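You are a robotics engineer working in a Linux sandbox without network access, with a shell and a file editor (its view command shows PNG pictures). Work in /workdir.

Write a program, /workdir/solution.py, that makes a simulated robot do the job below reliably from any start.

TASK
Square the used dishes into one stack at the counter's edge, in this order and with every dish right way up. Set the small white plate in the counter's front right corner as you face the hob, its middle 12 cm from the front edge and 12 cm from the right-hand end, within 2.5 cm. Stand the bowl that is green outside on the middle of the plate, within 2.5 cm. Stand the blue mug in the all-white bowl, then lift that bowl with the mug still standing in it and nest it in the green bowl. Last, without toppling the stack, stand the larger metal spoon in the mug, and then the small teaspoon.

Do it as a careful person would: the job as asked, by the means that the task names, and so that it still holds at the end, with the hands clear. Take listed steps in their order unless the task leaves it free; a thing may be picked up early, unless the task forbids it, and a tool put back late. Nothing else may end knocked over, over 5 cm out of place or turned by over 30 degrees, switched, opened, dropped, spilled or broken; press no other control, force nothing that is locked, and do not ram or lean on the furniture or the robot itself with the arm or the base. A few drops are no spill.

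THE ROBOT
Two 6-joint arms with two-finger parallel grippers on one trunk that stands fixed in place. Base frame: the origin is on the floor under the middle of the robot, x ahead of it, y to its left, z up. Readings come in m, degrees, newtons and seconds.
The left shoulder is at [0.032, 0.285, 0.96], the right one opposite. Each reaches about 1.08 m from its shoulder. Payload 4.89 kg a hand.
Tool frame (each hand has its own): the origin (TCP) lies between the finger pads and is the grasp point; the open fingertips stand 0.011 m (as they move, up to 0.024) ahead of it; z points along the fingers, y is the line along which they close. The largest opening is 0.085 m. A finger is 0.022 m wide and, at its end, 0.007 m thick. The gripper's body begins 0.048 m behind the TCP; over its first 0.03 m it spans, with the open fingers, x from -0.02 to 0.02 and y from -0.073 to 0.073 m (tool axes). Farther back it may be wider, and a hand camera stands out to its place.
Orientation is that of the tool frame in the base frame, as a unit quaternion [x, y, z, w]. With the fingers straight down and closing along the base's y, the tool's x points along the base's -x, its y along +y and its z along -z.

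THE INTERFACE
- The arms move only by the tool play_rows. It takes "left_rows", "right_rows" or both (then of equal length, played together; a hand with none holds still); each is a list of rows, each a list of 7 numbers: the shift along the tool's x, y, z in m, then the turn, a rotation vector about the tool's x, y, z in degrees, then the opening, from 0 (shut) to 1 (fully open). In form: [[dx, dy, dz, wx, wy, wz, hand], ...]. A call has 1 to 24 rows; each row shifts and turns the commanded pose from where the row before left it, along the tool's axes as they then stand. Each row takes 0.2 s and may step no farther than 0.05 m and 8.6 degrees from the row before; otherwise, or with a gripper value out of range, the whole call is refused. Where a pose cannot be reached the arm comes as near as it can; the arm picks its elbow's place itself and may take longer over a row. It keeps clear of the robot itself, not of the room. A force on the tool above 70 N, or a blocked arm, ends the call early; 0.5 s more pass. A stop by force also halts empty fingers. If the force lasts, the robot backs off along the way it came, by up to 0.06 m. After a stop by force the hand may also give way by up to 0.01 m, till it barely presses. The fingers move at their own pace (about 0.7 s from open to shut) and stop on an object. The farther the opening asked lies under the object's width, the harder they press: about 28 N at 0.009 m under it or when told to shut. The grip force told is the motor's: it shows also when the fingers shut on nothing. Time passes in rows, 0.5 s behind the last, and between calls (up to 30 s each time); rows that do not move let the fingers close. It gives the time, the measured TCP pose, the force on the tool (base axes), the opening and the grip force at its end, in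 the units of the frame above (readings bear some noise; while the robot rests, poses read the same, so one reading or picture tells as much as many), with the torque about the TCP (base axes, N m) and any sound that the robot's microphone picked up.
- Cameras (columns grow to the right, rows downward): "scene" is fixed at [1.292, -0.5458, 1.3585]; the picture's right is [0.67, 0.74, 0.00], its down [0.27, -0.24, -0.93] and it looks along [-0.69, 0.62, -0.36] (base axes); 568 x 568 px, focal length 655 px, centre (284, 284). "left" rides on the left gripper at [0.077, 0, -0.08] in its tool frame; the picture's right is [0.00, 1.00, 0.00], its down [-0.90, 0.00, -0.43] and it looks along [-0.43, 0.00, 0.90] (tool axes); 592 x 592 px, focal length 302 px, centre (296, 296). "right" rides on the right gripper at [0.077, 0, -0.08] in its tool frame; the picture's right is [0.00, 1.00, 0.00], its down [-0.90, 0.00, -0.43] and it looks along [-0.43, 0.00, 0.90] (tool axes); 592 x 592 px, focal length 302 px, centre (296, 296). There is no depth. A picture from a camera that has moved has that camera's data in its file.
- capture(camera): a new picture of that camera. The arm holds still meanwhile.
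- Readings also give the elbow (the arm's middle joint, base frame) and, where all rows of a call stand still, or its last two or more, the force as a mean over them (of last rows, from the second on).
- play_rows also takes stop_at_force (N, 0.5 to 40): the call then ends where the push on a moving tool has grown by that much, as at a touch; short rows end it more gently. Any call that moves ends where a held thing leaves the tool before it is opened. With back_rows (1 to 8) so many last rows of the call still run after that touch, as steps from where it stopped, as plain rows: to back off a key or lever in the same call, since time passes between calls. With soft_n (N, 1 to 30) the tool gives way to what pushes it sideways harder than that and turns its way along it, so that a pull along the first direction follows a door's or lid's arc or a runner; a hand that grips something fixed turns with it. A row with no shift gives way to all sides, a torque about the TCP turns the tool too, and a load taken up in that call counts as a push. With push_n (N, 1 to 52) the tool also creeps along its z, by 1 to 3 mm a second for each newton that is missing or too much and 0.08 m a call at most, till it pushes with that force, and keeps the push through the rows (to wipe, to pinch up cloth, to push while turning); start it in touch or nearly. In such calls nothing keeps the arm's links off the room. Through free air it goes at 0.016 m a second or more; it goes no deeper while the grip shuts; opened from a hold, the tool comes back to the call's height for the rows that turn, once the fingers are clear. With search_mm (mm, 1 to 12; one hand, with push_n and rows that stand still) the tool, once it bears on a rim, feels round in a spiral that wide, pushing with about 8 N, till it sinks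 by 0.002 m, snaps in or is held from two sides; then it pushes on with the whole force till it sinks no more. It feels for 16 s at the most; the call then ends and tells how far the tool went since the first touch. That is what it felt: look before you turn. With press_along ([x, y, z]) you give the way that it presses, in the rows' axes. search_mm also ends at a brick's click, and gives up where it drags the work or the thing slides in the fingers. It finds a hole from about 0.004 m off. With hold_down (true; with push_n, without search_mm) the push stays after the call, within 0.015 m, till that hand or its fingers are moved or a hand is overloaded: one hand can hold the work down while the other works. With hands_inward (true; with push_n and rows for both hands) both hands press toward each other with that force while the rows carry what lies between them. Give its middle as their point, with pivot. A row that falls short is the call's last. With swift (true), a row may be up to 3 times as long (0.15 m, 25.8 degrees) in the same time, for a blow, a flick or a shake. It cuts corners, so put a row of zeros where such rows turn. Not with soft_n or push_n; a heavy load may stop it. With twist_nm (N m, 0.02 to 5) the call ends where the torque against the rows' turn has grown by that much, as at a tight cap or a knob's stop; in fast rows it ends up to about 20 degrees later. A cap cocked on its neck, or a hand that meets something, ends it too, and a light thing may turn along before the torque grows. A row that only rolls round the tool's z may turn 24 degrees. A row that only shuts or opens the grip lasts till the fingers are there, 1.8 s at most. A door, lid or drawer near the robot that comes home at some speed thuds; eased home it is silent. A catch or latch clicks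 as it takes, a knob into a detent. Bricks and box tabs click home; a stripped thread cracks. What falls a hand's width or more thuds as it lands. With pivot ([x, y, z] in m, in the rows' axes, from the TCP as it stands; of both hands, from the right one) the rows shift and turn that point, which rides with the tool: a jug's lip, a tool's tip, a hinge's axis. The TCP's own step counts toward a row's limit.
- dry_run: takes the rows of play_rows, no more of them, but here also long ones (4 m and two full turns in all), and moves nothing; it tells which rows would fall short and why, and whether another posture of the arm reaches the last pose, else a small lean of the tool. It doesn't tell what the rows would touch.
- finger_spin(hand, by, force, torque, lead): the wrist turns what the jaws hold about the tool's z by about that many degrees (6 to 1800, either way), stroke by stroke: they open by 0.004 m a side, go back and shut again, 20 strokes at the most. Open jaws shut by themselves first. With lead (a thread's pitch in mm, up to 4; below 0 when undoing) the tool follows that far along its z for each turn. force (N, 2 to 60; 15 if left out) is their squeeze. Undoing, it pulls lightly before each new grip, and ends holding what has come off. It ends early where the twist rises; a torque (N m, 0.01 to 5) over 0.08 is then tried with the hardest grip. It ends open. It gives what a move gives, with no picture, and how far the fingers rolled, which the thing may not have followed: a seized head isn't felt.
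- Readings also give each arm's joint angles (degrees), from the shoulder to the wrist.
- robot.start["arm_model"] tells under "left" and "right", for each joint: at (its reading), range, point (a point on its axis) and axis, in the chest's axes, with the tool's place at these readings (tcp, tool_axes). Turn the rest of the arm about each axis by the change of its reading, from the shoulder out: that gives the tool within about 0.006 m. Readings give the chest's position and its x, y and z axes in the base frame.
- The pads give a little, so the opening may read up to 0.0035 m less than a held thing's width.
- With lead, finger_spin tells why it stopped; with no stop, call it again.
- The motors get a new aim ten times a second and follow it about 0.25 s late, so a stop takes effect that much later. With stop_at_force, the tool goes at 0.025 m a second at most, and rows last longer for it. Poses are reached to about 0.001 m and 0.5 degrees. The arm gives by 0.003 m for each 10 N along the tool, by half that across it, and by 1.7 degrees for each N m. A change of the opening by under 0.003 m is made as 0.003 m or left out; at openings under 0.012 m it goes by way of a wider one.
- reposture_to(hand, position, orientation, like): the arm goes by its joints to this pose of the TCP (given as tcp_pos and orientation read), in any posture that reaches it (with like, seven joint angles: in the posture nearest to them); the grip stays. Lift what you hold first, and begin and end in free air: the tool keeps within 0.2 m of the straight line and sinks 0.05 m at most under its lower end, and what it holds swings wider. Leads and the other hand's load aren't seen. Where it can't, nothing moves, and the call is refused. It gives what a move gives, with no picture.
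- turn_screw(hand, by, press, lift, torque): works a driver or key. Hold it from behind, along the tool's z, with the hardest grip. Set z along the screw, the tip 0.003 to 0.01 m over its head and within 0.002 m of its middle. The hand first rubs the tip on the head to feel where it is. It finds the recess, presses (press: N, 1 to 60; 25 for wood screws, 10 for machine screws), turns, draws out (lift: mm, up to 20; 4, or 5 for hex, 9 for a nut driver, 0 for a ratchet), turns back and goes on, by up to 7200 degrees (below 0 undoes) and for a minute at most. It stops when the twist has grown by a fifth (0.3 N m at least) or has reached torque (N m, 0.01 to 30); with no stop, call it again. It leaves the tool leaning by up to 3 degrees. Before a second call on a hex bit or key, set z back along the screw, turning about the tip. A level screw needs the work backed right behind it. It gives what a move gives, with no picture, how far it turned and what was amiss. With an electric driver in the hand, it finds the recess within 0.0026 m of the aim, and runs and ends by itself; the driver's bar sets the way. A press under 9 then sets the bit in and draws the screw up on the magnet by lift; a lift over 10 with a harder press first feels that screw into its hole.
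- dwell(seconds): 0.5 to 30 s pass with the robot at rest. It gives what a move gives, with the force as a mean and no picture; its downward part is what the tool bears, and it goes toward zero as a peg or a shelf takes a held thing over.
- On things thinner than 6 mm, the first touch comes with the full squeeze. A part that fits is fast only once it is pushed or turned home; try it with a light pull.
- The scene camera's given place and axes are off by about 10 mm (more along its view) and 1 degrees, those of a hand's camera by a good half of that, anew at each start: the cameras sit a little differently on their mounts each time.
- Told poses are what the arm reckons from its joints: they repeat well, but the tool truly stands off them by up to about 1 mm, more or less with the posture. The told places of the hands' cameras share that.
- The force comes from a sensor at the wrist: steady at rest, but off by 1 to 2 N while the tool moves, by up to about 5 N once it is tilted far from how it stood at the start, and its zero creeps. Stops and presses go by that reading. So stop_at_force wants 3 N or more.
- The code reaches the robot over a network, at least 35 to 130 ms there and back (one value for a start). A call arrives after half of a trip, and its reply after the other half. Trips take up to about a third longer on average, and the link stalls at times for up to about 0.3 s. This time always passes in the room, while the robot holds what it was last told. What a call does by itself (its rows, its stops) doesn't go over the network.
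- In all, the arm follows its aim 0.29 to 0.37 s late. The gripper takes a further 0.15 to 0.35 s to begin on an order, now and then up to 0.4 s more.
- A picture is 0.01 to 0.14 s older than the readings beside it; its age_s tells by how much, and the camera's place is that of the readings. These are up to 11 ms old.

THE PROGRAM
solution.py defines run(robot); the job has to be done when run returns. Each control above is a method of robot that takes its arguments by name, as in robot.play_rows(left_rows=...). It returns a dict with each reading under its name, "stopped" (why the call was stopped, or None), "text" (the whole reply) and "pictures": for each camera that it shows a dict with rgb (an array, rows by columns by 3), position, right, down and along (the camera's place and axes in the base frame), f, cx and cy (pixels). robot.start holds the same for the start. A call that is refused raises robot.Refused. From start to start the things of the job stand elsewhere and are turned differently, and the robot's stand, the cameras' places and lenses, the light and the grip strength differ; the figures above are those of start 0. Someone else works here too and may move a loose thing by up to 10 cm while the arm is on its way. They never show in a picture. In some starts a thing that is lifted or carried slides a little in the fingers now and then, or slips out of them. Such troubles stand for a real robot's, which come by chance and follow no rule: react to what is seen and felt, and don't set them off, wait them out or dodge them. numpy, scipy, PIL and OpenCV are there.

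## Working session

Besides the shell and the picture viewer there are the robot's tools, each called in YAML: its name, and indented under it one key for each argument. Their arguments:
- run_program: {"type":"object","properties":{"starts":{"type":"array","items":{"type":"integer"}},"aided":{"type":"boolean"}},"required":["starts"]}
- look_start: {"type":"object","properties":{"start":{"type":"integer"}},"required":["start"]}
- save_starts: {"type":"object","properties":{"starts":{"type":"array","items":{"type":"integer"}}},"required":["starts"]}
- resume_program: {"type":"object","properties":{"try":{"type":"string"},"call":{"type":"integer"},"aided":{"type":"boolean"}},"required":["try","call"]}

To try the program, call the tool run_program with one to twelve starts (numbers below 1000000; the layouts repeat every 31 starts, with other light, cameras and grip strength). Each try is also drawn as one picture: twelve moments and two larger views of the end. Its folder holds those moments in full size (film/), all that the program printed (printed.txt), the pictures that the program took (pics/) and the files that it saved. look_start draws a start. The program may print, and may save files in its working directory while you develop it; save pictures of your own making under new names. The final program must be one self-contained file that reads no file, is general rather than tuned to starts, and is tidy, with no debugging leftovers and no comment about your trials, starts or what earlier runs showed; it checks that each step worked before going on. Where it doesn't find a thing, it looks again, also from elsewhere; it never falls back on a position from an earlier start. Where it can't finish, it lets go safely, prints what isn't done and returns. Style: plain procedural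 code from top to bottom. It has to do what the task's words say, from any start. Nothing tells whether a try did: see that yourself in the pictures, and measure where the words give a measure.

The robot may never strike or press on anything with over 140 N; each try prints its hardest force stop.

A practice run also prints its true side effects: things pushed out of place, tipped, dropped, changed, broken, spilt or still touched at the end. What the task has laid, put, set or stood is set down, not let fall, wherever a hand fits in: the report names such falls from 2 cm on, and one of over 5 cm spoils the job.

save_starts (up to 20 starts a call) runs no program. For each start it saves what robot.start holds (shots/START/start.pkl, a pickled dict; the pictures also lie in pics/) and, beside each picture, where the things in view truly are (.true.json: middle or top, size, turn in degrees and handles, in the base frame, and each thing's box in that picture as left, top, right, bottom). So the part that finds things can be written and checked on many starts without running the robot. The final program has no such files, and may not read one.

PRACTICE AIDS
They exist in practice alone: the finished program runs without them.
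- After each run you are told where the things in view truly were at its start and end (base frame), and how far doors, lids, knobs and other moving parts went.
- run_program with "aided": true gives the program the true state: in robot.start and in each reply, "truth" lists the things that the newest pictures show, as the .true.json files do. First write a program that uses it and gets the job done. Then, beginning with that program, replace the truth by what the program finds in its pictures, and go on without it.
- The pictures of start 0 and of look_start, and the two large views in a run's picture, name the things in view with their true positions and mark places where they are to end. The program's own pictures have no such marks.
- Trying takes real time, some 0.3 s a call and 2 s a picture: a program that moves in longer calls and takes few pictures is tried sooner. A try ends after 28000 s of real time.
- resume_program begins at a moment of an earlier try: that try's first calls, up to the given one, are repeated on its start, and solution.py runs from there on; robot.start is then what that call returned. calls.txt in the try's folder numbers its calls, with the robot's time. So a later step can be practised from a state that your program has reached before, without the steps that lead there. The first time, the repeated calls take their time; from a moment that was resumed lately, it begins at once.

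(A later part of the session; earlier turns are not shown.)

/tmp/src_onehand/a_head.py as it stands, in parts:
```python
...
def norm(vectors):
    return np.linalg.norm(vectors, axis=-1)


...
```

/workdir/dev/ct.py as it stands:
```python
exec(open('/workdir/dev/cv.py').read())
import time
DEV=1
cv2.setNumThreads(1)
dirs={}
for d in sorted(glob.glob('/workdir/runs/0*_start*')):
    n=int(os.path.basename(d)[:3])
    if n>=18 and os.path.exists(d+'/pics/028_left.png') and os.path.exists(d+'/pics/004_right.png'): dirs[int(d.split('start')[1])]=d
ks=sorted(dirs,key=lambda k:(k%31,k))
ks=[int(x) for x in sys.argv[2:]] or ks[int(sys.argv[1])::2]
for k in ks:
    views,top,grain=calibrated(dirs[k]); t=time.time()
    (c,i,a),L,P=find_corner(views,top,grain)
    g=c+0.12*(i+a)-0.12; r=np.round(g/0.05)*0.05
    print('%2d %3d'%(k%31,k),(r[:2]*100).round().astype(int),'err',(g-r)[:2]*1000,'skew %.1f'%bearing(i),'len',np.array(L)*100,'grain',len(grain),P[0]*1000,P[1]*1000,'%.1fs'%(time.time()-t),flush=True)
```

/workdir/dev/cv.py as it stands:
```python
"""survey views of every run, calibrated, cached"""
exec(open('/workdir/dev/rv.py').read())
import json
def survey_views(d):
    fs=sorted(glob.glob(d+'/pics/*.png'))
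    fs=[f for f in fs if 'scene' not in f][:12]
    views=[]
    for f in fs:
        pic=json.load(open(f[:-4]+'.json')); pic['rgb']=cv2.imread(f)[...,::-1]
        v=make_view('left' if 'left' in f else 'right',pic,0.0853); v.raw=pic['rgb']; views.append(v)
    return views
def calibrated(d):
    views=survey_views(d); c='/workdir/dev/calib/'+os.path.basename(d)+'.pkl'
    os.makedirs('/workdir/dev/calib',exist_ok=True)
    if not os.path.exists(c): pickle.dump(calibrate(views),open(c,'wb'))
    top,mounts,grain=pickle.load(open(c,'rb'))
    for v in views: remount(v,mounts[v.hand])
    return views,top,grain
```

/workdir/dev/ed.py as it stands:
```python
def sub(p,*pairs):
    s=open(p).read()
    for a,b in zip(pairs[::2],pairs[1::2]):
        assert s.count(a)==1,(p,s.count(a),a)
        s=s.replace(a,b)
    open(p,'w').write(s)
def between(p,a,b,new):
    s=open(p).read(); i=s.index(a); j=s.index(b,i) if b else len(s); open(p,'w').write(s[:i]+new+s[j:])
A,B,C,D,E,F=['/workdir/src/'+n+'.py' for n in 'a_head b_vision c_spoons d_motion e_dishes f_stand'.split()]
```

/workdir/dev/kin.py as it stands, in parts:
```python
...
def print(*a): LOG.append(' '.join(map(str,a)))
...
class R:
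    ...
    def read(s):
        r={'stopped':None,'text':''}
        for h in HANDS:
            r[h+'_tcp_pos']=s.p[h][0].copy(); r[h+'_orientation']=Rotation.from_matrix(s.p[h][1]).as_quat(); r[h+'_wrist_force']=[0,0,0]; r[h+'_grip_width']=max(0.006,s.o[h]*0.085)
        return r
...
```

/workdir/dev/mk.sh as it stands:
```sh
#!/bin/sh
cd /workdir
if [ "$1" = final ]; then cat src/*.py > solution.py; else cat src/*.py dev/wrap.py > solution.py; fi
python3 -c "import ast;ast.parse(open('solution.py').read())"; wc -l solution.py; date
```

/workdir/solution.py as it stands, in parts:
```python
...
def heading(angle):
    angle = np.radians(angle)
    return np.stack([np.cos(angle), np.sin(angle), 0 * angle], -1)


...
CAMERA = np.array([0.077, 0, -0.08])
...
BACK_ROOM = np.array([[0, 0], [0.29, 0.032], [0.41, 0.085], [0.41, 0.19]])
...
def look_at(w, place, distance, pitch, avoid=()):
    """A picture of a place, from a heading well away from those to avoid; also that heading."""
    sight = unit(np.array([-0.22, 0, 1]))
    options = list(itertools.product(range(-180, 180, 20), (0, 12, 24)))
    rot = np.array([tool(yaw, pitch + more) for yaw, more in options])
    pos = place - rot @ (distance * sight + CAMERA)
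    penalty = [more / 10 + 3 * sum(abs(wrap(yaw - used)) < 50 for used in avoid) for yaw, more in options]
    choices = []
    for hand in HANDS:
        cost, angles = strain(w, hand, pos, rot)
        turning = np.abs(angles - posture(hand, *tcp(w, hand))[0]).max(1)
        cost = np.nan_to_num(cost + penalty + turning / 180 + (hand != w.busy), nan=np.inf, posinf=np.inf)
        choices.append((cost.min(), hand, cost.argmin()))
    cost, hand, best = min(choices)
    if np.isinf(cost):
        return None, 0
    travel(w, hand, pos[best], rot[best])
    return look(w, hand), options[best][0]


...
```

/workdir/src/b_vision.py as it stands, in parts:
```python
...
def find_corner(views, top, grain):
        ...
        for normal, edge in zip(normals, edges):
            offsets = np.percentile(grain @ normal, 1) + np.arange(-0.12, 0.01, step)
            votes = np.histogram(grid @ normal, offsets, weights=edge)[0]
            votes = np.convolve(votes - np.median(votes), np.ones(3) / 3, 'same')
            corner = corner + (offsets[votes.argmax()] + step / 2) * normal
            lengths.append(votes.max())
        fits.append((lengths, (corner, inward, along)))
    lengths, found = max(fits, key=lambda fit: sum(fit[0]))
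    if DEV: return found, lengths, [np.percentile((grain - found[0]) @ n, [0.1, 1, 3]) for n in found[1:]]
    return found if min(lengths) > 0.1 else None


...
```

```bash
cd /workdir && (OMP_NUM_THREADS=1 OPENBLAS_NUM_THREADS=1 python3 dev/ct.py 0 > /tmp/ct0.txt 2>&1 & OMP_NUM_THREADS=1 OPENBLAS_NUM_THREADS=1 python3 dev/ct.py 1 > /tmp/ct1.txt 2>&1; wait); cat /tmp/ct0.txt /tmp/ct1.txt | sort -n -k1,1 -k2,2 | sed 's/  */ /g'
```

```text
 0 31 [ 45 -40] err [0.4 1.6] skew 0.0 len [65.1 46.9] grain 5456 [ 4.4 11. 17.6] [ 7.1 23. 40.7] 1.4s
 0 62 [ 45 -40] err [-0.7 1.8] skew 0.0 len [51. 47.4] grain 3485 [ 8.9 13. 18.9] [ 9.3 21. 37.7] 2.1s
 1 1 [ 40 -35] err [2.2 0.8] skew 0.0 len [65.6 36.4] grain 3855 [ 3.7 9. 15.7] [ 5.8 19. 26. ] 1.5s
 1 32 [ 40 -35] err [0.4 0.1] skew 0.0 len [61.6 44.1] grain 4323 [ 7. 11. 17.9] [ 6.5 19. 30.9] 1.7s
 1 63 [ 40 -35] err [ 0.5 -0.9] skew 0.0 len [62.1 44.2] grain 3407 [ 4.8 11. 17.3] [ 9.8 25. 41.9] 1.7s
 2 2 [ 40 -45] err [1. 4.9] skew 0.0 len [72.2 22.5] grain 4745 [ 3. 11. 16.9] [ 3.2 35. 59.9] 1.8s
 2 33 [ 40 -45] err [2.6 2.1] skew 0.0 len [63.6 27.3] grain 4321 [ 4.7 11. 16.6] [ 6.3 33. 56.6] 1.7s
 2 64 [ 40 -45] err [0.5 2.7] skew 0.0 len [61.3 26.8] grain 3180 [ 4.3 9. 14.8] [ 5.5 37. 61.1] 2.0s
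 3 3 [ 40 -35] err [0.6 0.4] skew 0.0 len [59.7 46. ] grain 4907 [ 7.7 13. 20.2] [ 5.4 25. 58. ] 1.6s
 3 34 [ 40 -35] err [-0.9 0.2] skew 0.0 len [53.5 47.9] grain 5164 [ 7.2 13. 21.2] [ 7.3 21. 33.2] 1.9s
 3 65 [ 40 -35] err [-0.1 1.8] skew 0.0 len [51.7 45.8] grain 5421 [ 6.6 15. 22.1] [ 5.9 21. 40.6] 1.7s
 4 4 [ 40 -40] err [2.9 4.1] skew 0.0 len [57.8 37.8] grain 3224 [ 5.5 11. 17.9] [ 4.5 19. 32.6] 2.1s
 4 35 [ 40 -40] err [-0.8 2.3] skew 0.0 len [56.3 50.8] grain 6071 [ 7. 13. 20.7] [ 3.9 23. 41.2] 2.1s
 4 66 [ 40 -40] err [-0.2 1.3] skew 0.0 len [48. 50.9] grain 3292 [ 6.6 13. 18.7] [ 7.9 37. 55.5] 1.6s
 5 5 [ 40 -45] err [2. 3.2] skew 0.0 len [75.9 32.4] grain 5659 [ 2.9 9. 15.5] [ 5.7 29. 48.6] 1.6s
 5 36 [ 40 -45] err [-1. 4.3] skew 0.0 len [66.5 32.1] grain 4364 [ 4.1 13. 18.8] [ 4.1 19. 40.2] 2.0s
 5 67 [ 40 -45] err [-0. 1.8] skew 0.0 len [72.4 34. ] grain 5022 [ 5.2 11. 16.7] [ 8. 47. 72.] 1.8s
 6 6 [ 45 -45] err [1.4 2.3] skew 0.0 len [50.5 31.3] grain 2876 [ 6.8 13. 21.6] [ 9.8 33. 53.8] 1.6s
 6 37 [ 45 -45] err [-0.2 1.1] skew 0.0 len [52.9 31.7] grain 3126 [ 6.3 11. 16. ] [ 9.7 47. 64.8] 2.0s
 6 68 [ 45 -45] err [-0.9 4.8] skew 0.0 len [44.7 31.2] grain 4081 [ 8. 15. 23.4] [ 8.8 27. 46.3] 1.7s
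 7 7 [ 40 -40] err [2.8 1.3] skew 0.0 len [67.6 37.8] grain 3283 [ 4. 9. 16.] [ 4.9 21. 38.7] 2.1s
 7 38 [ 40 -40] err [-1. 5.] skew 0.0 len [67.7 44.8] grain 4112 [ 6.1 11. 16.5] [ 4.4 21. 41.1] 2.1s
 7 69 [ 40 -40] err [0.4 2.8] skew 0.0 len [67.3 48.6] grain 5469 [ 5.4 11. 18.6] [ 6.3 19. 32.8] 2.0s
 8 8 [ 40 -40] err [-0.6 1.2] skew 0.0 len [65.5 45.3] grain 4957 [ 5.8 13. 19.5] [ 4.5 19. 31.9] 2.1s
 8 39 [ 40 -40] err [0.3 1.5] skew 0.0 len [66.9 47.9] grain 1946 [ 4.7 11. 17.2] [ 5.6 17. 33.5] 1.5s
 8 70 [ 40 -40] err [0.9 1. ] skew 0.0 len [58. 48.2] grain 3946 [ 3.8 11. 18.5] [ 5. 21. 35.9] 1.6s
 9 9 [ 35 -35] err [ 1.6 -0.6] skew 0.0 len [51.5 50.6] grain 4938 [ 6.2 13. 26.8] [ 8.4 23. 48.5] 1.7s
 9 40 [ 35 -35] err [2.7 2.6] skew 0.0 len [49.4 51.1] grain 6321 [ 6.2 15. 27.7] [ 6.5 21. 38. ] 1.6s
 9 71 [ 35 -35] err [ 2.7 -0.7] skew 0.0 len [49.5 50.1] grain 5910 [ 3.9 13. 24. ] [ 8.9 21. 39.2] 1.8s
10 10 [ 40 -40] err [-0.9 1.6] skew 0.0 len [72.3 49.5] grain 5731 [ 5.2 11. 20.2] [ 3.5 19. 32.2] 1.8s
10 41 [ 40 -40] err [-0.9 0.7] skew 0.0 len [66.7 47.8] grain 2898 [ 6.8 11. 15.9] [ 8.3 19. 35.3] 1.7s
10 72 [ 40 -40] err [0.8 2.8] skew 0.0 len [66.9 46.9] grain 3514 [ 6.4 9. 14.9] [ 5.4 19. 35.5] 1.8s
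11 11 [ 40 -45] err [-0.2 4.2] skew 0.0 len [65.5 30. ] grain 4787 [ 5.3 13. 18.6] [ 6.8 31. 50.3] 1.8s
11 42 [ 40 -45] err [0.4 1.1] skew 0.0 len [65.8 32.6] grain 3661 [ 7.8 13. 20.1] [ 6.1 31. 53.2] 1.6s
11 73 [ 40 -45] err [-0.4 2.1] skew 0.0 len [66.8 36.6] grain 3706 [ 5.6 11. 17.9] [ 4.5 23. 48.6] 1.9s
12 12 [ 40 -35] err [-0.2 1.6] skew 0.0 len [62.3 47. ] grain 4421 [ 5.8 11. 19.2] [ 5. 19. 32.7] 1.8s
12 43 [ 40 -35] err [-0.1 2.4] skew 0.0 len [57. 44.1] grain 4690 [ 6.9 13. 19.6] [ 4.1 15. 26.5] 2.1s
12 74 [ 40 -35] err [-0.7 2.1] skew 0.0 len [61. 47.3] grain 4671 [ 9.2 15. 21.6] [ 4.3 19. 37.4] 2.1s
13 13 [ 40 -40] err [0.9 2.5] skew 0.0 len [64.2 40.6] grain 4276 [ 5.9 11. 18.4] [ 4.1 19. 34.2] 1.9s
13 44 [ 40 -40] err [0.9 3. ] skew 0.0 len [69. 39.4] grain 4847 [ 5.3 11. 18. ] [ 5.4 19. 36.5] 2.0s
13 75 [ 40 -40] err [0.6 2. ] skew 0.0 len [71. 41.3] grain 3913 [ 4. 11. 18.1] [ 8.3 25. 42.2] 1.7s
14 14 [ 45 -35] err [-0.3 -0.8] skew 0.0 len [46.5 39.9] grain 2647 [ 6.6 13. 19.5] [ 7.6 21. 39.6] 1.6s
14 45 [ 45 -35] err [-0.7 2.9] skew 0.0 len [43.5 38.1] grain 3706 [ 7.8 13. 18.3] [ 7.2 25. 49.9] 2.1s
14 76 [ 45 -35] err [-0.9 -0.4] skew 0.0 len [35.5 39.3] grain 3109 [ 6.3 15. 21.3] [ 7.1 39. 66.2] 1.9s
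15 15 [ 40 -40] err [-0.5 2.8] skew 0.0 len [61.5 52.9] grain 5062 [ 6.5 11. 16.7] [ 3.9 15. 31.6] 2.0s
15 46 [ 40 -40] err [-0.4 1.5] skew 0.0 len [70.4 49.9] grain 5240 [ 5.9 11. 16.4] [ 6. 25. 41.5] 1.6s
15 77 [ 40 -40] err [2.9 4.9] skew 0.0 len [72.2 45. ] grain 4182 [ 2. 7. 13.8] [ 4.5 19. 37.3] 1.6s
16 16 [ 40 -40] err [0.4 1.4] skew 0.0 len [67.3 50.8] grain 6262 [ 6.4 11. 17.8] [ 7.6 23. 37.8] 1.5s
16 47 [ 40 -40] err [-0.5 1.5] skew 0.0 len [59.1 51. ] grain 5173 [ 7.4 13. 20.3] [ 4.8 19. 32.6] 1.6s
16 78 [ 40 -40] err [0.8 1.1] skew 0.0 len [56.3 51.8] grain 3867 [ 4.6 11. 19. ] [ 4.8 19. 33.2] 1.7s
17 17 [ 40 -40] err [-0.9 2.8] skew 0.0 len [70.5 53.2] grain 4990 [ 6.3 11. 18.4] [ 4.4 19. 35.8] 1.7s
17 48 [ 40 -40] err [-0.5 1.8] skew 0.0 len [65.9 47.1] grain 7562 [ 6.3 11. 18.1] [ 5.3 23. 39.3] 1.8s
17 79 [ 40 -40] err [0.9 1.2] skew 0.0 len [61.7 52.1] grain 4910 [ 3.9 11. 19.7] [ 8.5 21. 35.5] 2.0s
18 18 [ 40 -40] err [-0.7 2.1] skew 0.0 len [63.8 46.7] grain 4252 [ 5. 13. 23.9] [ 7. 21. 38.] 1.5s
18 49 [ 40 -40] err [-0.8 1.7] skew 0.0 len [69.9 47.6] grain 6330 [ 6.4 11. 19.5] [ 8.2 25. 49. ] 2.0s
18 80 [ 40 -40] err [-0.9 -0.1] skew 0.0 len [71.8 47.4] grain 4681 [ 5.9 13. 21.5] [ 9.3 25. 45. ] 1.6s
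19 19 [ 40 -40] err [0.2 0.1] skew 0.0 len [71.5 45.8] grain 6744 [ 7.6 13. 20.4] [ 6.3 21. 39.5] 2.0s
19 50 [ 40 -40] err [1. 2.7] skew 0.0 len [62.8 47.4] grain 4024 [ 3.6 9. 16.5] [ 4.1 27. 46.8] 2.0s
19 81 [ 40 -40] err [2.9 2.1] skew 0.0 len [69.9 46.2] grain 4311 [ 3.7 9. 16.4] [ 4.9 25. 47.8] 2.0s
20 20 [ 40 -40] err [-0.2 0.3] skew 0.0 len [59.4 48.8] grain 5394 [ 8.4 13. 20.9] [11.1 27. 43.5] 2.0s
21 21 [ 45 -45] err [0.9 2.5] skew 0.0 len [76.4 29.2] grain 4982 [ 4. 9. 14.8] [ 5.7 31. 51. ] 1.7s
22 22 [ 35 -45] err [2.8 1.6] skew 0.0 len [53.6 43.6] grain 7027 [ 3.3 13. 28.4] [ 4.5 23. 40.3] 1.7s
23 23 [ 40 -45] err [-0. 4.6] skew 0.0 len [59.7 31. ] grain 4901 [ 4.8 13. 19.3] [12. 35. 52.5] 1.7s
24 24 [ 45 -35] err [ 0.7 -1. ] skew 0.0 len [69.7 46.1] grain 3217 [ 6.2 11. 15.5] [ 8.5 27. 42.8] 2.1s
25 25 [ 40 -45] err [-1. 1.6] skew 0.0 len [60.6 35. ] grain 4431 [ 8.2 11. 17.8] [ 9.4 39. 61.2] 1.8s
26 26 [ 45 -40] err [-0.4 1.8] skew 0.0 len [55.8 44.6] grain 5113 [ 6.5 11. 18.3] [ 6.7 25. 46.6] 1.9s
27 27 [ 35 -40] err [0.6 1.2] skew 0.0 len [63.3 46.7] grain 3753 [ 4.4 11. 19.3] [ 8.6 25. 41.7] 1.8s
28 28 [ 40 -40] err [1. 1.3] skew 0.0 len [57.9 49.2] grain 3150 [ 1.1 9. 15.9] [ 5.4 21. 39.7] 2.0s
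29 29 [ 40 -35] err [0.2 1.5] skew 0.0 len [67.6 44.9] grain 4954 [ 6.8 11. 18.7] [ 8. 19. 34.8] 1.8s
30 30 [ 40 -35] err [2.8 3. ] skew 0.0 len [53.7 46.7] grain 5649 [ 3.2 11. 18. ] [ 4.3 19. 34.9] 2.0s
```

```bash
cd /workdir && python3 - <<'E'
exec(open('/workdir/dev/ed.py').read())
sub(B,'''    if DEV: return found, lengths, [np.percentile((grain - found[0]) @ n, [0.1, 1, 3]) for n in found[1:]]
''','')
sub(D,'''    """A picture of a place, from a heading well away from those to avoid; also that heading."""
''','''    """A picture of a place, from a heading well away from those to avoid; also that heading.

    Towards the back of the counter the hand stays above the tallest pots.
    """
''')
sub(D,'''    pos = place - rot @ (distance * sight + CAMERA)
''','''    pos = place - rot @ (distance * sight + CAMERA)
    depth, height = BACK_ROOM[-1]
    pos[:, 2] = np.maximum(pos[:, 2], ((pos - w.corner) @ w.inward > depth - 0.07) * (w.top + height + 0.04))
''')
E
sh dev/mk.sh && timeout 500 python3 dev/kin.py 0 25 | tail -5; sed -n '/^def find_corner/,/^def rim_cand/p' solution.py
```

```text
1640 solution.py
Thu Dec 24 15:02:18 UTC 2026
5 rows 1184 bad 1 4s ['p:l170/-15', 'g:l150/0', 'm:r-140/15', 'w:r-100l90/0'] [('left', 173, -30), ('left', 113, -90)] [] 0 
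def find_corner(views, top, grain):
    """The counter's front right corner and the directions of its right-hand end and front edge, or None.

    Both edges are long, straight steps down to the dark of the counter, just beyond where its grain ends.
    """
    step = 0.002
    grid = level_grid([0.8, 0], 0.7, top, step)
    total, count = np.zeros((2, 2) + grid.shape[:2])
    for view in views:
        pixels = project(view, grid)
        image = cv2.blur(sample(view.grey, pixels), (3, 3))
        valid = cv2.erode(seen(view, pixels).astype(np.uint8), np.ones((9, 9), np.uint8))
        valid *= norm((grid - view.eye) * FLAT) < 1.7 * (view.eye[2] - top)
        for axis in (0, 1):
            drop = np.roll(image, 2, axis) - np.roll(image, -2, axis)
            total[axis] += np.clip(drop, -0.5, 0.5) * valid
            count[axis] += valid
    drops = total / (count + 0.5)
    edges = (drops - np.abs(drops[::-1])).clip(0) * step / 0.5
    fits = []
    for skew in np.arange(-6, 6.1, 0.5):
        inward, along = normals = heading(np.array([skew, skew + 90]))
        corner, lengths = top * UP, []
        for normal, edge in zip(normals, edges):
            offsets = np.percentile(grain @ normal, 1) + np.arange(-0.12, 0.01, step)
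            votes = np.histogram(grid @ normal, offsets, weights=edge)[0]
            votes = np.convolve(votes - np.median(votes), np.ones(3) / 3, 'same')
            corner = corner + (offsets[votes.argmax()] + step / 2) * normal
            lengths.append(votes.max())
        fits.append((lengths, (corner, inward, along)))
    lengths, found = max(fits, key=lambda fit: sum(fit[0]))
    return found if min(lengths) > 0.1 else None


def rim_candidates(views, radius, height, middle, span):
```

run_program:
  starts: [57,53,59,56,61,52]
  aided: true

```text
start 57: the program ran to its end; ended at 397 s after 162 calls; force stops 0; side effects: none; picture: runs/042_start57/film.png
truly, at the start (base frame, m): side plate middle [0.545, -0.197, 0.92], turned -99.0 degrees; counter front strip top [0.585, 0.7, 0.91], turned -90.0 degrees; scrap bowl middle [0.747, 0.254, 0.944], turned -94.0 degrees; mug middle [0.952, -0.271, 0.957], turned -39.0 degrees; cereal bowl middle [0.538, 0.153, 0.944], turned 80.0 degrees; spoon middle [0.639, 0.555, 0.919], turned 15.0 degrees; teaspoon middle [0.532, 0.388, 0.917], turned -143.0 degrees; front right knob middle [0.76, 0.4, 0.93], turned to 0.0 degrees (shut 0.0, open 240.0)
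truly, at the end (base frame, m): side plate middle [0.567, -0.273, 0.92], turned -99.0 degrees; counter front strip top [0.585, 0.7, 0.91], turned -90.0 degrees; scrap bowl middle [0.567, -0.273, 0.95], turned -90.0 degrees; mug middle [0.58, -0.28, 1.001], turned -30.0 degrees; cereal bowl middle [0.569, -0.272, 0.975], turned 80.0 degrees; spoon middle [0.556, -0.299, 1.034], turned 85.0 degrees; teaspoon middle [0.58, -0.295, 1.029], turned 75.0 degrees
truly, parts that move: front right knob turns from 0 (shut) to 240 (open) degrees: 0 at the start, 0 to 0 on the way, 0 at the end; top utensil unit drawer slides from 0 (shut) to 475 (open) mm: 0 at the start, 0 to 0 on the way, 0 at the end; back right knob turns from 0 (shut) to 240 (open) degrees: 0 at the start, 0 to 0 on the way, 0 at the end; oven temperature dial turns from 0 (shut) to 260 (open) degrees: 0 at the start, 0 to 0 on the way, 0 at the end; warming knob turns from 0 (shut) to 240 (open) degrees: 0 at the start, 0 to 0 on the way, 0 at the end; back left knob turns from 0 (shut) to 240 (open) degrees: 0 at the start, 0 to 0 on the way, 0 at the end; store cupboard door turns from 0 (shut) to 108 (open) degrees: 0 at the start, 0 to 0 on the way, 0 at the end; second utensil unit drawer slides from 0 (shut) to 475 (open) mm: 0 at the start, 0 to 0 on the way, 0 at the end
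Trouble: the teaspoon slipped out of the fingers.
The stack stands in the corner with both spoons in the mug.

start 53: the program ran to its end; ended at 383 s after 157 calls; force stops 0; side effects: none; picture: runs/042_start53/film.png
truly, at the start (base frame, m): side plate middle [0.438, -0.224, 0.92], turned 86.0 degrees; counter front strip top [0.485, 0.65, 0.91], turned -90.0 degrees; scrap bowl middle [0.661, 0.106, 0.944], turned 177.0 degrees; mug middle [0.771, -0.34, 0.957], turned 83.0 degrees; cereal bowl middle [0.429, 0.096, 0.944], turned 95.0 degrees; spoon middle [0.423, 0.468, 0.919], turned -146.0 degrees; teaspoon middle [0.624, 0.238, 0.917], turned -162.0 degrees
truly, at the end (base frame, m): side plate middle [0.473, -0.326, 0.92], turned 85.0 degrees; counter front strip top [0.485, 0.65, 0.91], turned -90.0 degrees; scrap bowl middle [0.473, -0.326, 0.95], turned 176.0 degrees; mug middle [0.463, -0.319, 1.001], turned 151.0 degrees; cereal bowl middle [0.474, -0.326, 0.975], turned 96.0 degrees; spoon middle [0.506, -0.343, 1.032], turned 142.0 degrees; teaspoon middle [0.485, -0.36, 1.026], turned 125.0 degrees; back left knob middle [0.66, 0.84, 0.93], turned to 0.0 degrees (shut 0.0, open 240.0); warming knob middle [0.66, 0.65, 0.93], turned to 0.0 degrees (shut 0.0, open 240.0); front left knob middle [0.66, 0.95, 0.93], turned to 0.0 degrees (shut 0.0, open 240.0)
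truly, parts that move: back left knob turns from 0 (shut) to 240 (open) degrees: 0 at the start, 0 to 0 on the way, 0 at the end; front left knob turns from 0 (shut) to 240 (open) degrees: 0 at the start, 0 to 0 on the way, 0 at the end; warming knob turns from 0 (shut) to 240 (open) degrees: 0 at the start, 0 to 0 on the way, 0 at the end; front right knob turns from 0 (shut) to 240 (open) degrees: 0 at the start, 0 to 0 on the way, 0 at the end; back right knob turns from 0 (shut) to 240 (open) degrees: 0 at the start, 0 to 0 on the way, 0 at the end; top utensil unit drawer slides from 0 (shut) to 475 (open) mm: 0 at the start, 0 to 0 on the way, 0 at the end; oven temperature dial turns from 0 (shut) to 260 (open) degrees: 0 at the start, 0 to 0 on the way, 0 at the end; second utensil unit drawer slides from 0 (shut) to 475 (open) mm: 0 at the start, 0 to 0 on the way, 0 at the end
The stack stands in the corner with both spoons in the mug.

start 59: the program ran to its end; ended at 371 s after 151 calls; force stops 0; side effects: none; picture: runs/042_start59/film.png
truly, at the start (base frame, m): side plate middle [0.572, -0.086, 0.92], turned 168.0 degrees; counter front strip top [0.535, 0.7, 0.91], turned -90.0 degrees; scrap bowl middle [0.7, 0.14, 0.944], turned -90.0 degrees; mug middle [0.835, -0.261, 0.957], turned 97.0 degrees; cereal bowl middle [0.479, 0.207, 0.944], turned -169.0 degrees; spoon middle [0.69, 0.263, 0.919], turned -172.0 degrees; teaspoon middle [0.46, 0.41, 0.917], turned 55.0 degrees
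truly, at the end (base frame, m): side plate middle [0.52, -0.275, 0.92], turned 169.0 degrees; counter front strip top [0.535, 0.7, 0.91], turned -90.0 degrees; scrap bowl middle [0.52, -0.274, 0.95], turned -90.0 degrees; mug middle [0.509, -0.268, 1.001], turned 156.0 degrees; cereal bowl middle [0.521, -0.273, 0.975], turned -170.0 degrees; spoon middle [0.557, -0.27, 1.033], turned 175.0 degrees; teaspoon middle [0.547, -0.301, 1.026], turned 165.0 degrees; oven mode dial middle [0.393, 0.87, 0.816], turned to 0.0 degrees (shut 0.0, open 270.0)
truly, parts that move: oven mode dial turns from 0 (shut) to 270 (open) degrees: 0 at the start, 0 to 0 on the way, 0 at the end; front right knob turns from 0 (shut) to 240 (open) degrees: 0 at the start, 0 to 0 on the way, 0 at the end; top utensil unit drawer slides from 0 (shut) to 475 (open) mm: 0 at the start, 0 to 0 on the way, 0 at the end; back right knob turns from 0 (shut) to 240 (open) degrees: 0 at the start, 0 to 0 on the way, 0 at the end; oven temperature dial turns from 0 (shut) to 260 (open) degrees: 0 at the start, 0 to 0 on the way, 0 at the end; warming knob turns from 0 (shut) to 240 (open) degrees: 0 at the start, 0 to 0 on the way, 0 at the end; back left knob turns from 0 (shut) to 240 (open) degrees: 0 at the start, 0 to 0 on the way, 0 at the end; store cupboard door turns from 0 (shut) to 108 (open) degrees: 0 at the start, 0 to 0 on the way, 0 at the end
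The stack stands in the corner with both spoons in the mug.

start 56: the program ran to its end; ended at 355 s after 143 calls; force stops 0; side effects: none; picture: runs/042_start56/film.png
truly, at the start (base frame, m): side plate middle [0.501, -0.11, 0.92], turned 178.0 degrees; counter front strip top [0.535, 0.65, 0.91], turned -90.0 degrees; scrap bowl middle [0.7, 0.09, 0.944], turned -90.0 degrees; mug middle [0.699, -0.318, 0.957], turned 71.0 degrees; cereal bowl middle [0.498, 0.153, 0.944], turned -163.0 degrees; spoon middle [0.57, 0.389, 0.919], turned -98.0 degrees; teaspoon middle [0.482, 0.385, 0.917], turned 71.0 degrees
truly, at the end (base frame, m): side plate middle [0.523, -0.326, 0.92], turned 177.0 degrees; counter front strip top [0.535, 0.65, 0.91], turned -90.0 degrees; scrap bowl middle [0.521, -0.324, 0.95], turned -91.0 degrees; mug middle [0.536, -0.323, 1.001], turned 21.0 degrees; cereal bowl middle [0.522, -0.325, 0.975], turned -161.0 degrees; spoon middle [0.541, -0.353, 1.034], turned 135.0 degrees; teaspoon middle [0.512, -0.363, 1.024], turned 83.0 degrees; oven mode dial middle [0.393, 0.82, 0.816], turned to 0.0 degrees (shut 0.0, open 270.0); back left knob middle [0.71, 0.84, 0.93], turned to 0.0 degrees (shut 0.0, open 240.0)
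truly, parts that move: oven mode dial turns from 0 (shut) to 270 (open) degrees: 0 at the start, 0 to 0 on the way, 0 at the end; back left knob turns from 0 (shut) to 240 (open) degrees: 0 at the start, 0 to 0 on the way, 0 at the end; front right knob turns from 0 (shut) to 240 (open) degrees: 0 at the start, 0 to 0 on the way, 0 at the end; back right knob turns from 0 (shut) to 240 (open) degrees: 0 at the start, 0 to 0 on the way, 0 at the end; top utensil unit drawer slides from 0 (shut) to 475 (open) mm: 0 at the start, 0 to 0 on the way, 0 at the end; oven temperature dial turns from 0 (shut) to 260 (open) degrees: 0 at the start, 0 to 0 on the way, 0 at the end; warming knob turns from 0 (shut) to 240 (open) degrees: 0 at the start, 0 to 0 on the way, 0 at the end; store cupboard door turns from 0 (shut) to 108 (open) degrees: 0 at the start, 0 to 0 on the way, 0 at the end
The stack stands in the corner with both spoons in the mug.

start 61: the program ran to its end; ended at 347 s after 146 calls; force stops 0; side effects: none; picture: runs/042_start61/film.png
truly, at the start (base frame, m): side plate middle [0.476, 0.028, 0.92], turned 90.0 degrees; counter front strip top [0.535, 0.75, 0.91], turned -90.0 degrees; scrap bowl middle [0.69, 0.225, 0.944], turned 0.0 degrees; mug middle [0.878, -0.223, 0.957], turned 132.0 degrees; cereal bowl middle [0.515, 0.25, 0.944], turned -90.0 degrees; spoon middle [0.603, 0.49, 0.919], turned -118.0 degrees; teaspoon middle [0.496, 0.525, 0.917], turned -78.0 degrees; front right knob middle [0.71, 0.45, 0.93], turned to 0.0 degrees (shut 0.0, open 240.0); back right knob middle [0.71, 0.56, 0.93], turned to 0.0 degrees (shut 0.0, open 240.0)
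truly, at the end (base frame, m): side plate middle [0.521, -0.225, 0.92], turned 74.0 degrees; counter front strip top [0.535, 0.75, 0.91], turned -90.0 degrees; scrap bowl middle [0.521, -0.225, 0.95], turned -1.0 degrees; mug middle [0.509, -0.219, 1.0], turned 153.0 degrees; cereal bowl middle [0.522, -0.225, 0.975], turned -90.0 degrees; spoon middle [0.512, -0.251, 1.034], turned 60.0 degrees; teaspoon middle [0.547, -0.253, 1.025], turned 149.0 degrees; warming knob middle [0.71, 0.75, 0.93], turned to 0.0 degrees (shut 0.0, open 240.0); oven temperature dial middle [0.393, 0.58, 0.816], turned to 0.0 degrees (shut 0.0, open 260.0)
truly, parts that move: front right knob turns from 0 (shut) to 240 (open) degrees: 0 at the start, 0 to 0 on the way, 0 at the end; back right knob turns from 0 (shut) to 240 (open) degrees: 0 at the start, 0 to 0 on the way, 0 at the end; oven temperature dial turns from 0 (shut) to 260 (open) degrees: 0 at the start, 0 to 0 on the way, 0 at the end; warming knob turns from 0 (shut) to 240 (open) degrees: 0 at the start, 0 to 0 on the way, 0 at the end; top utensil unit drawer slides from 0 (shut) to 475 (open) mm: 0 at the start, 0 to 0 on the way, 0 at the end; second utensil unit drawer slides from 0 (shut) to 475 (open) mm: 0 at the start, 0 to 0 on the way, 0 at the end; back left knob turns from 0 (shut) to 240 (open) degrees: 0 at the start, 0 to 0 on the way, 0 at the end
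The stack stands in the corner with both spoons in the mug.

start 52: the program ran to its end; ended at 360 s after 147 calls; force stops 0; side effects: none; picture: runs/042_start52/film.png
truly, at the start (base frame, m): side plate middle [0.586, -0.181, 0.92], turned -80.0 degrees; counter front strip top [0.585, 0.65, 0.91], turned -90.0 degrees; scrap bowl middle [0.75, 0.09, 0.944], turned -90.0 degrees; mug middle [0.868, -0.361, 0.957], turned 174.0 degrees; cereal bowl middle [0.565, 0.15, 0.944], turned -90.0 degrees; spoon middle [0.555, 0.515, 0.919], turned -52.0 degrees; teaspoon middle [0.539, 0.325, 0.917], turned 98.0 degrees
truly, at the end (base frame, m): side plate middle [0.568, -0.325, 0.92], turned -80.0 degrees; counter front strip top [0.585, 0.65, 0.91], turned -90.0 degrees; scrap bowl middle [0.568, -0.323, 0.95], turned -91.0 degrees; mug middle [0.557, -0.322, 1.001], turned 166.0 degrees; cereal bowl middle [0.57, -0.323, 0.975], turned -90.0 degrees; spoon middle [0.596, -0.348, 1.034], turned 138.0 degrees; teaspoon middle [0.573, -0.362, 1.025], turned 82.0 degrees; oven mode dial middle [0.443, 0.82, 0.816], turned to 0.0 degrees (shut 0.0, open 270.0)
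truly, parts that move: oven mode dial turns from 0 (shut) to 270 (open) degrees: 0 at the start, 0 to 0 on the way, 0 at the end; front right knob turns from 0 (shut) to 240 (open) degrees: 0 at the start, 0 to 0 on the way, 0 at the end; back right knob turns from 0 (shut) to 240 (open) degrees: 0 at the start, 0 to 0 on the way, 0 at the end; oven temperature dial turns from 0 (shut) to 260 (open) degrees: 0 at the start, 0 to 0 on the way, 0 at the end; warming knob turns from 0 (shut) to 240 (open) degrees: 0 at the start, 0 to 0 on the way, 0 at the end; back left knob turns from 0 (shut) to 240 (open) degrees: 0 at the start, 0 to 0 on the way, 0 at the end; store cupboard door turns from 0 (shut) to 108 (open) degrees: 0 at the start, 0 to 0 on the way, 0 at the end; top utensil unit drawer slides from 0 (shut) to 475 (open) mm: 0 at the start, 0 to 0 on the way, 0 at the end
The stack stands in the corner with both spoons in the mug.
```

```bash
cd /workdir && python3 - <<'E'
import glob,re,numpy as np
F=[];T={'large spoon':[],'teaspoon':[]}; S={}
for f in sorted(glob.glob('runs/0[3-4]*/log.txt')):
    for l in open(f):
        m=re.match(r'\[(\d+)\] spoon (large spoon|teaspoon) (True|False) score ([\d.]+) \[([^\]]*)\] yaw (-?\d+) \[([^\]]*)\] T\(yaw (-?\d+)',l)
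        if m:
            e=np.linalg.norm([float(x) for x in m.group(7).split()]); sc=float(m.group(4)); dy=abs((int(m.group(6))-int(m.group(8))+180)%360-180)
            if (e>20 or dy>20) and m.group(3)=='True' and sc>0.52: F.append((sc,f[5:-8],m.group(1),m.group(2),m.group(5),round(e),dy))
            if e<5: T[m.group(2)].append(sc)
        m=re.match(r'\[23\] spot (.*) (True|False) sup \[([^\]]*)\]',l)
        if m: S.setdefault(m.group(1),[]).append((m.group(2),eval('['+m.group(3)+']'),f[5:-8]))
for x in sorted(F)[::-1][:14]: print(x)
for n in T: print(n,len(T[n]),np.percentile(T[n],[0,1,5,25,50]))
for n in S: print(n,len(S[n]),sum(s[0]=='False' for s in S[n]),sorted((s[1][-1] if s[1] else 0,s[2]) for s in S[n])[:4])
E
```

```text
(0.58, '035_start67', '119', 'teaspoon', '398.2 598.1 910.8', 429, 173)
(0.55, '030_start36', '119', 'teaspoon', '383.2 577.2 910.1', 419, 170)
large spoon 245 [0.46   0.4888 0.562  0.67   0.71  ]
teaspoon 221 [0.53 0.54 0.59 0.68 0.72]
mug 45 0 [(0.91, '030_start40'), (0.94, '033_start39'), (0.94, '034_start46'), (0.95, '033_start46')]
green bowl 45 0 [(0.84, '030_start36'), (0.85, '036_start81'), (0.87, '035_start72'), (0.87, '042_start59')]
white bowl 45 0 [(0.76, '035_start69'), (0.87, '033_start42'), (0.89, '034_start62'), (0.9, '030_start40')]
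plate 45 0 [(0.92, '036_start78'), (0.93, '033_start45'), (0.93, '042_start61'), (0.94, '036_start81')]
```

```bash
cd /workdir && sh dev/mk.sh final && wc -l solution.py && awk 'length>115' solution.py | wc -l && grep -n "open(\|truth\|pickle\|import " solution.py; python3 -m pyflakes solution.py 2>&1 | head; cp solution.py dev/final_v2.py
```

```text
1553 solution.py
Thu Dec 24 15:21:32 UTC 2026
1553 solution.py
0
6:import itertools
7:from types import SimpleNamespace
9:import cv2
10:import numpy as np
11:from scipy.optimize import least_squares
12:from scipy.spatial.transform import Rotation, Slerp
python3.13: No module named pyflakes
```

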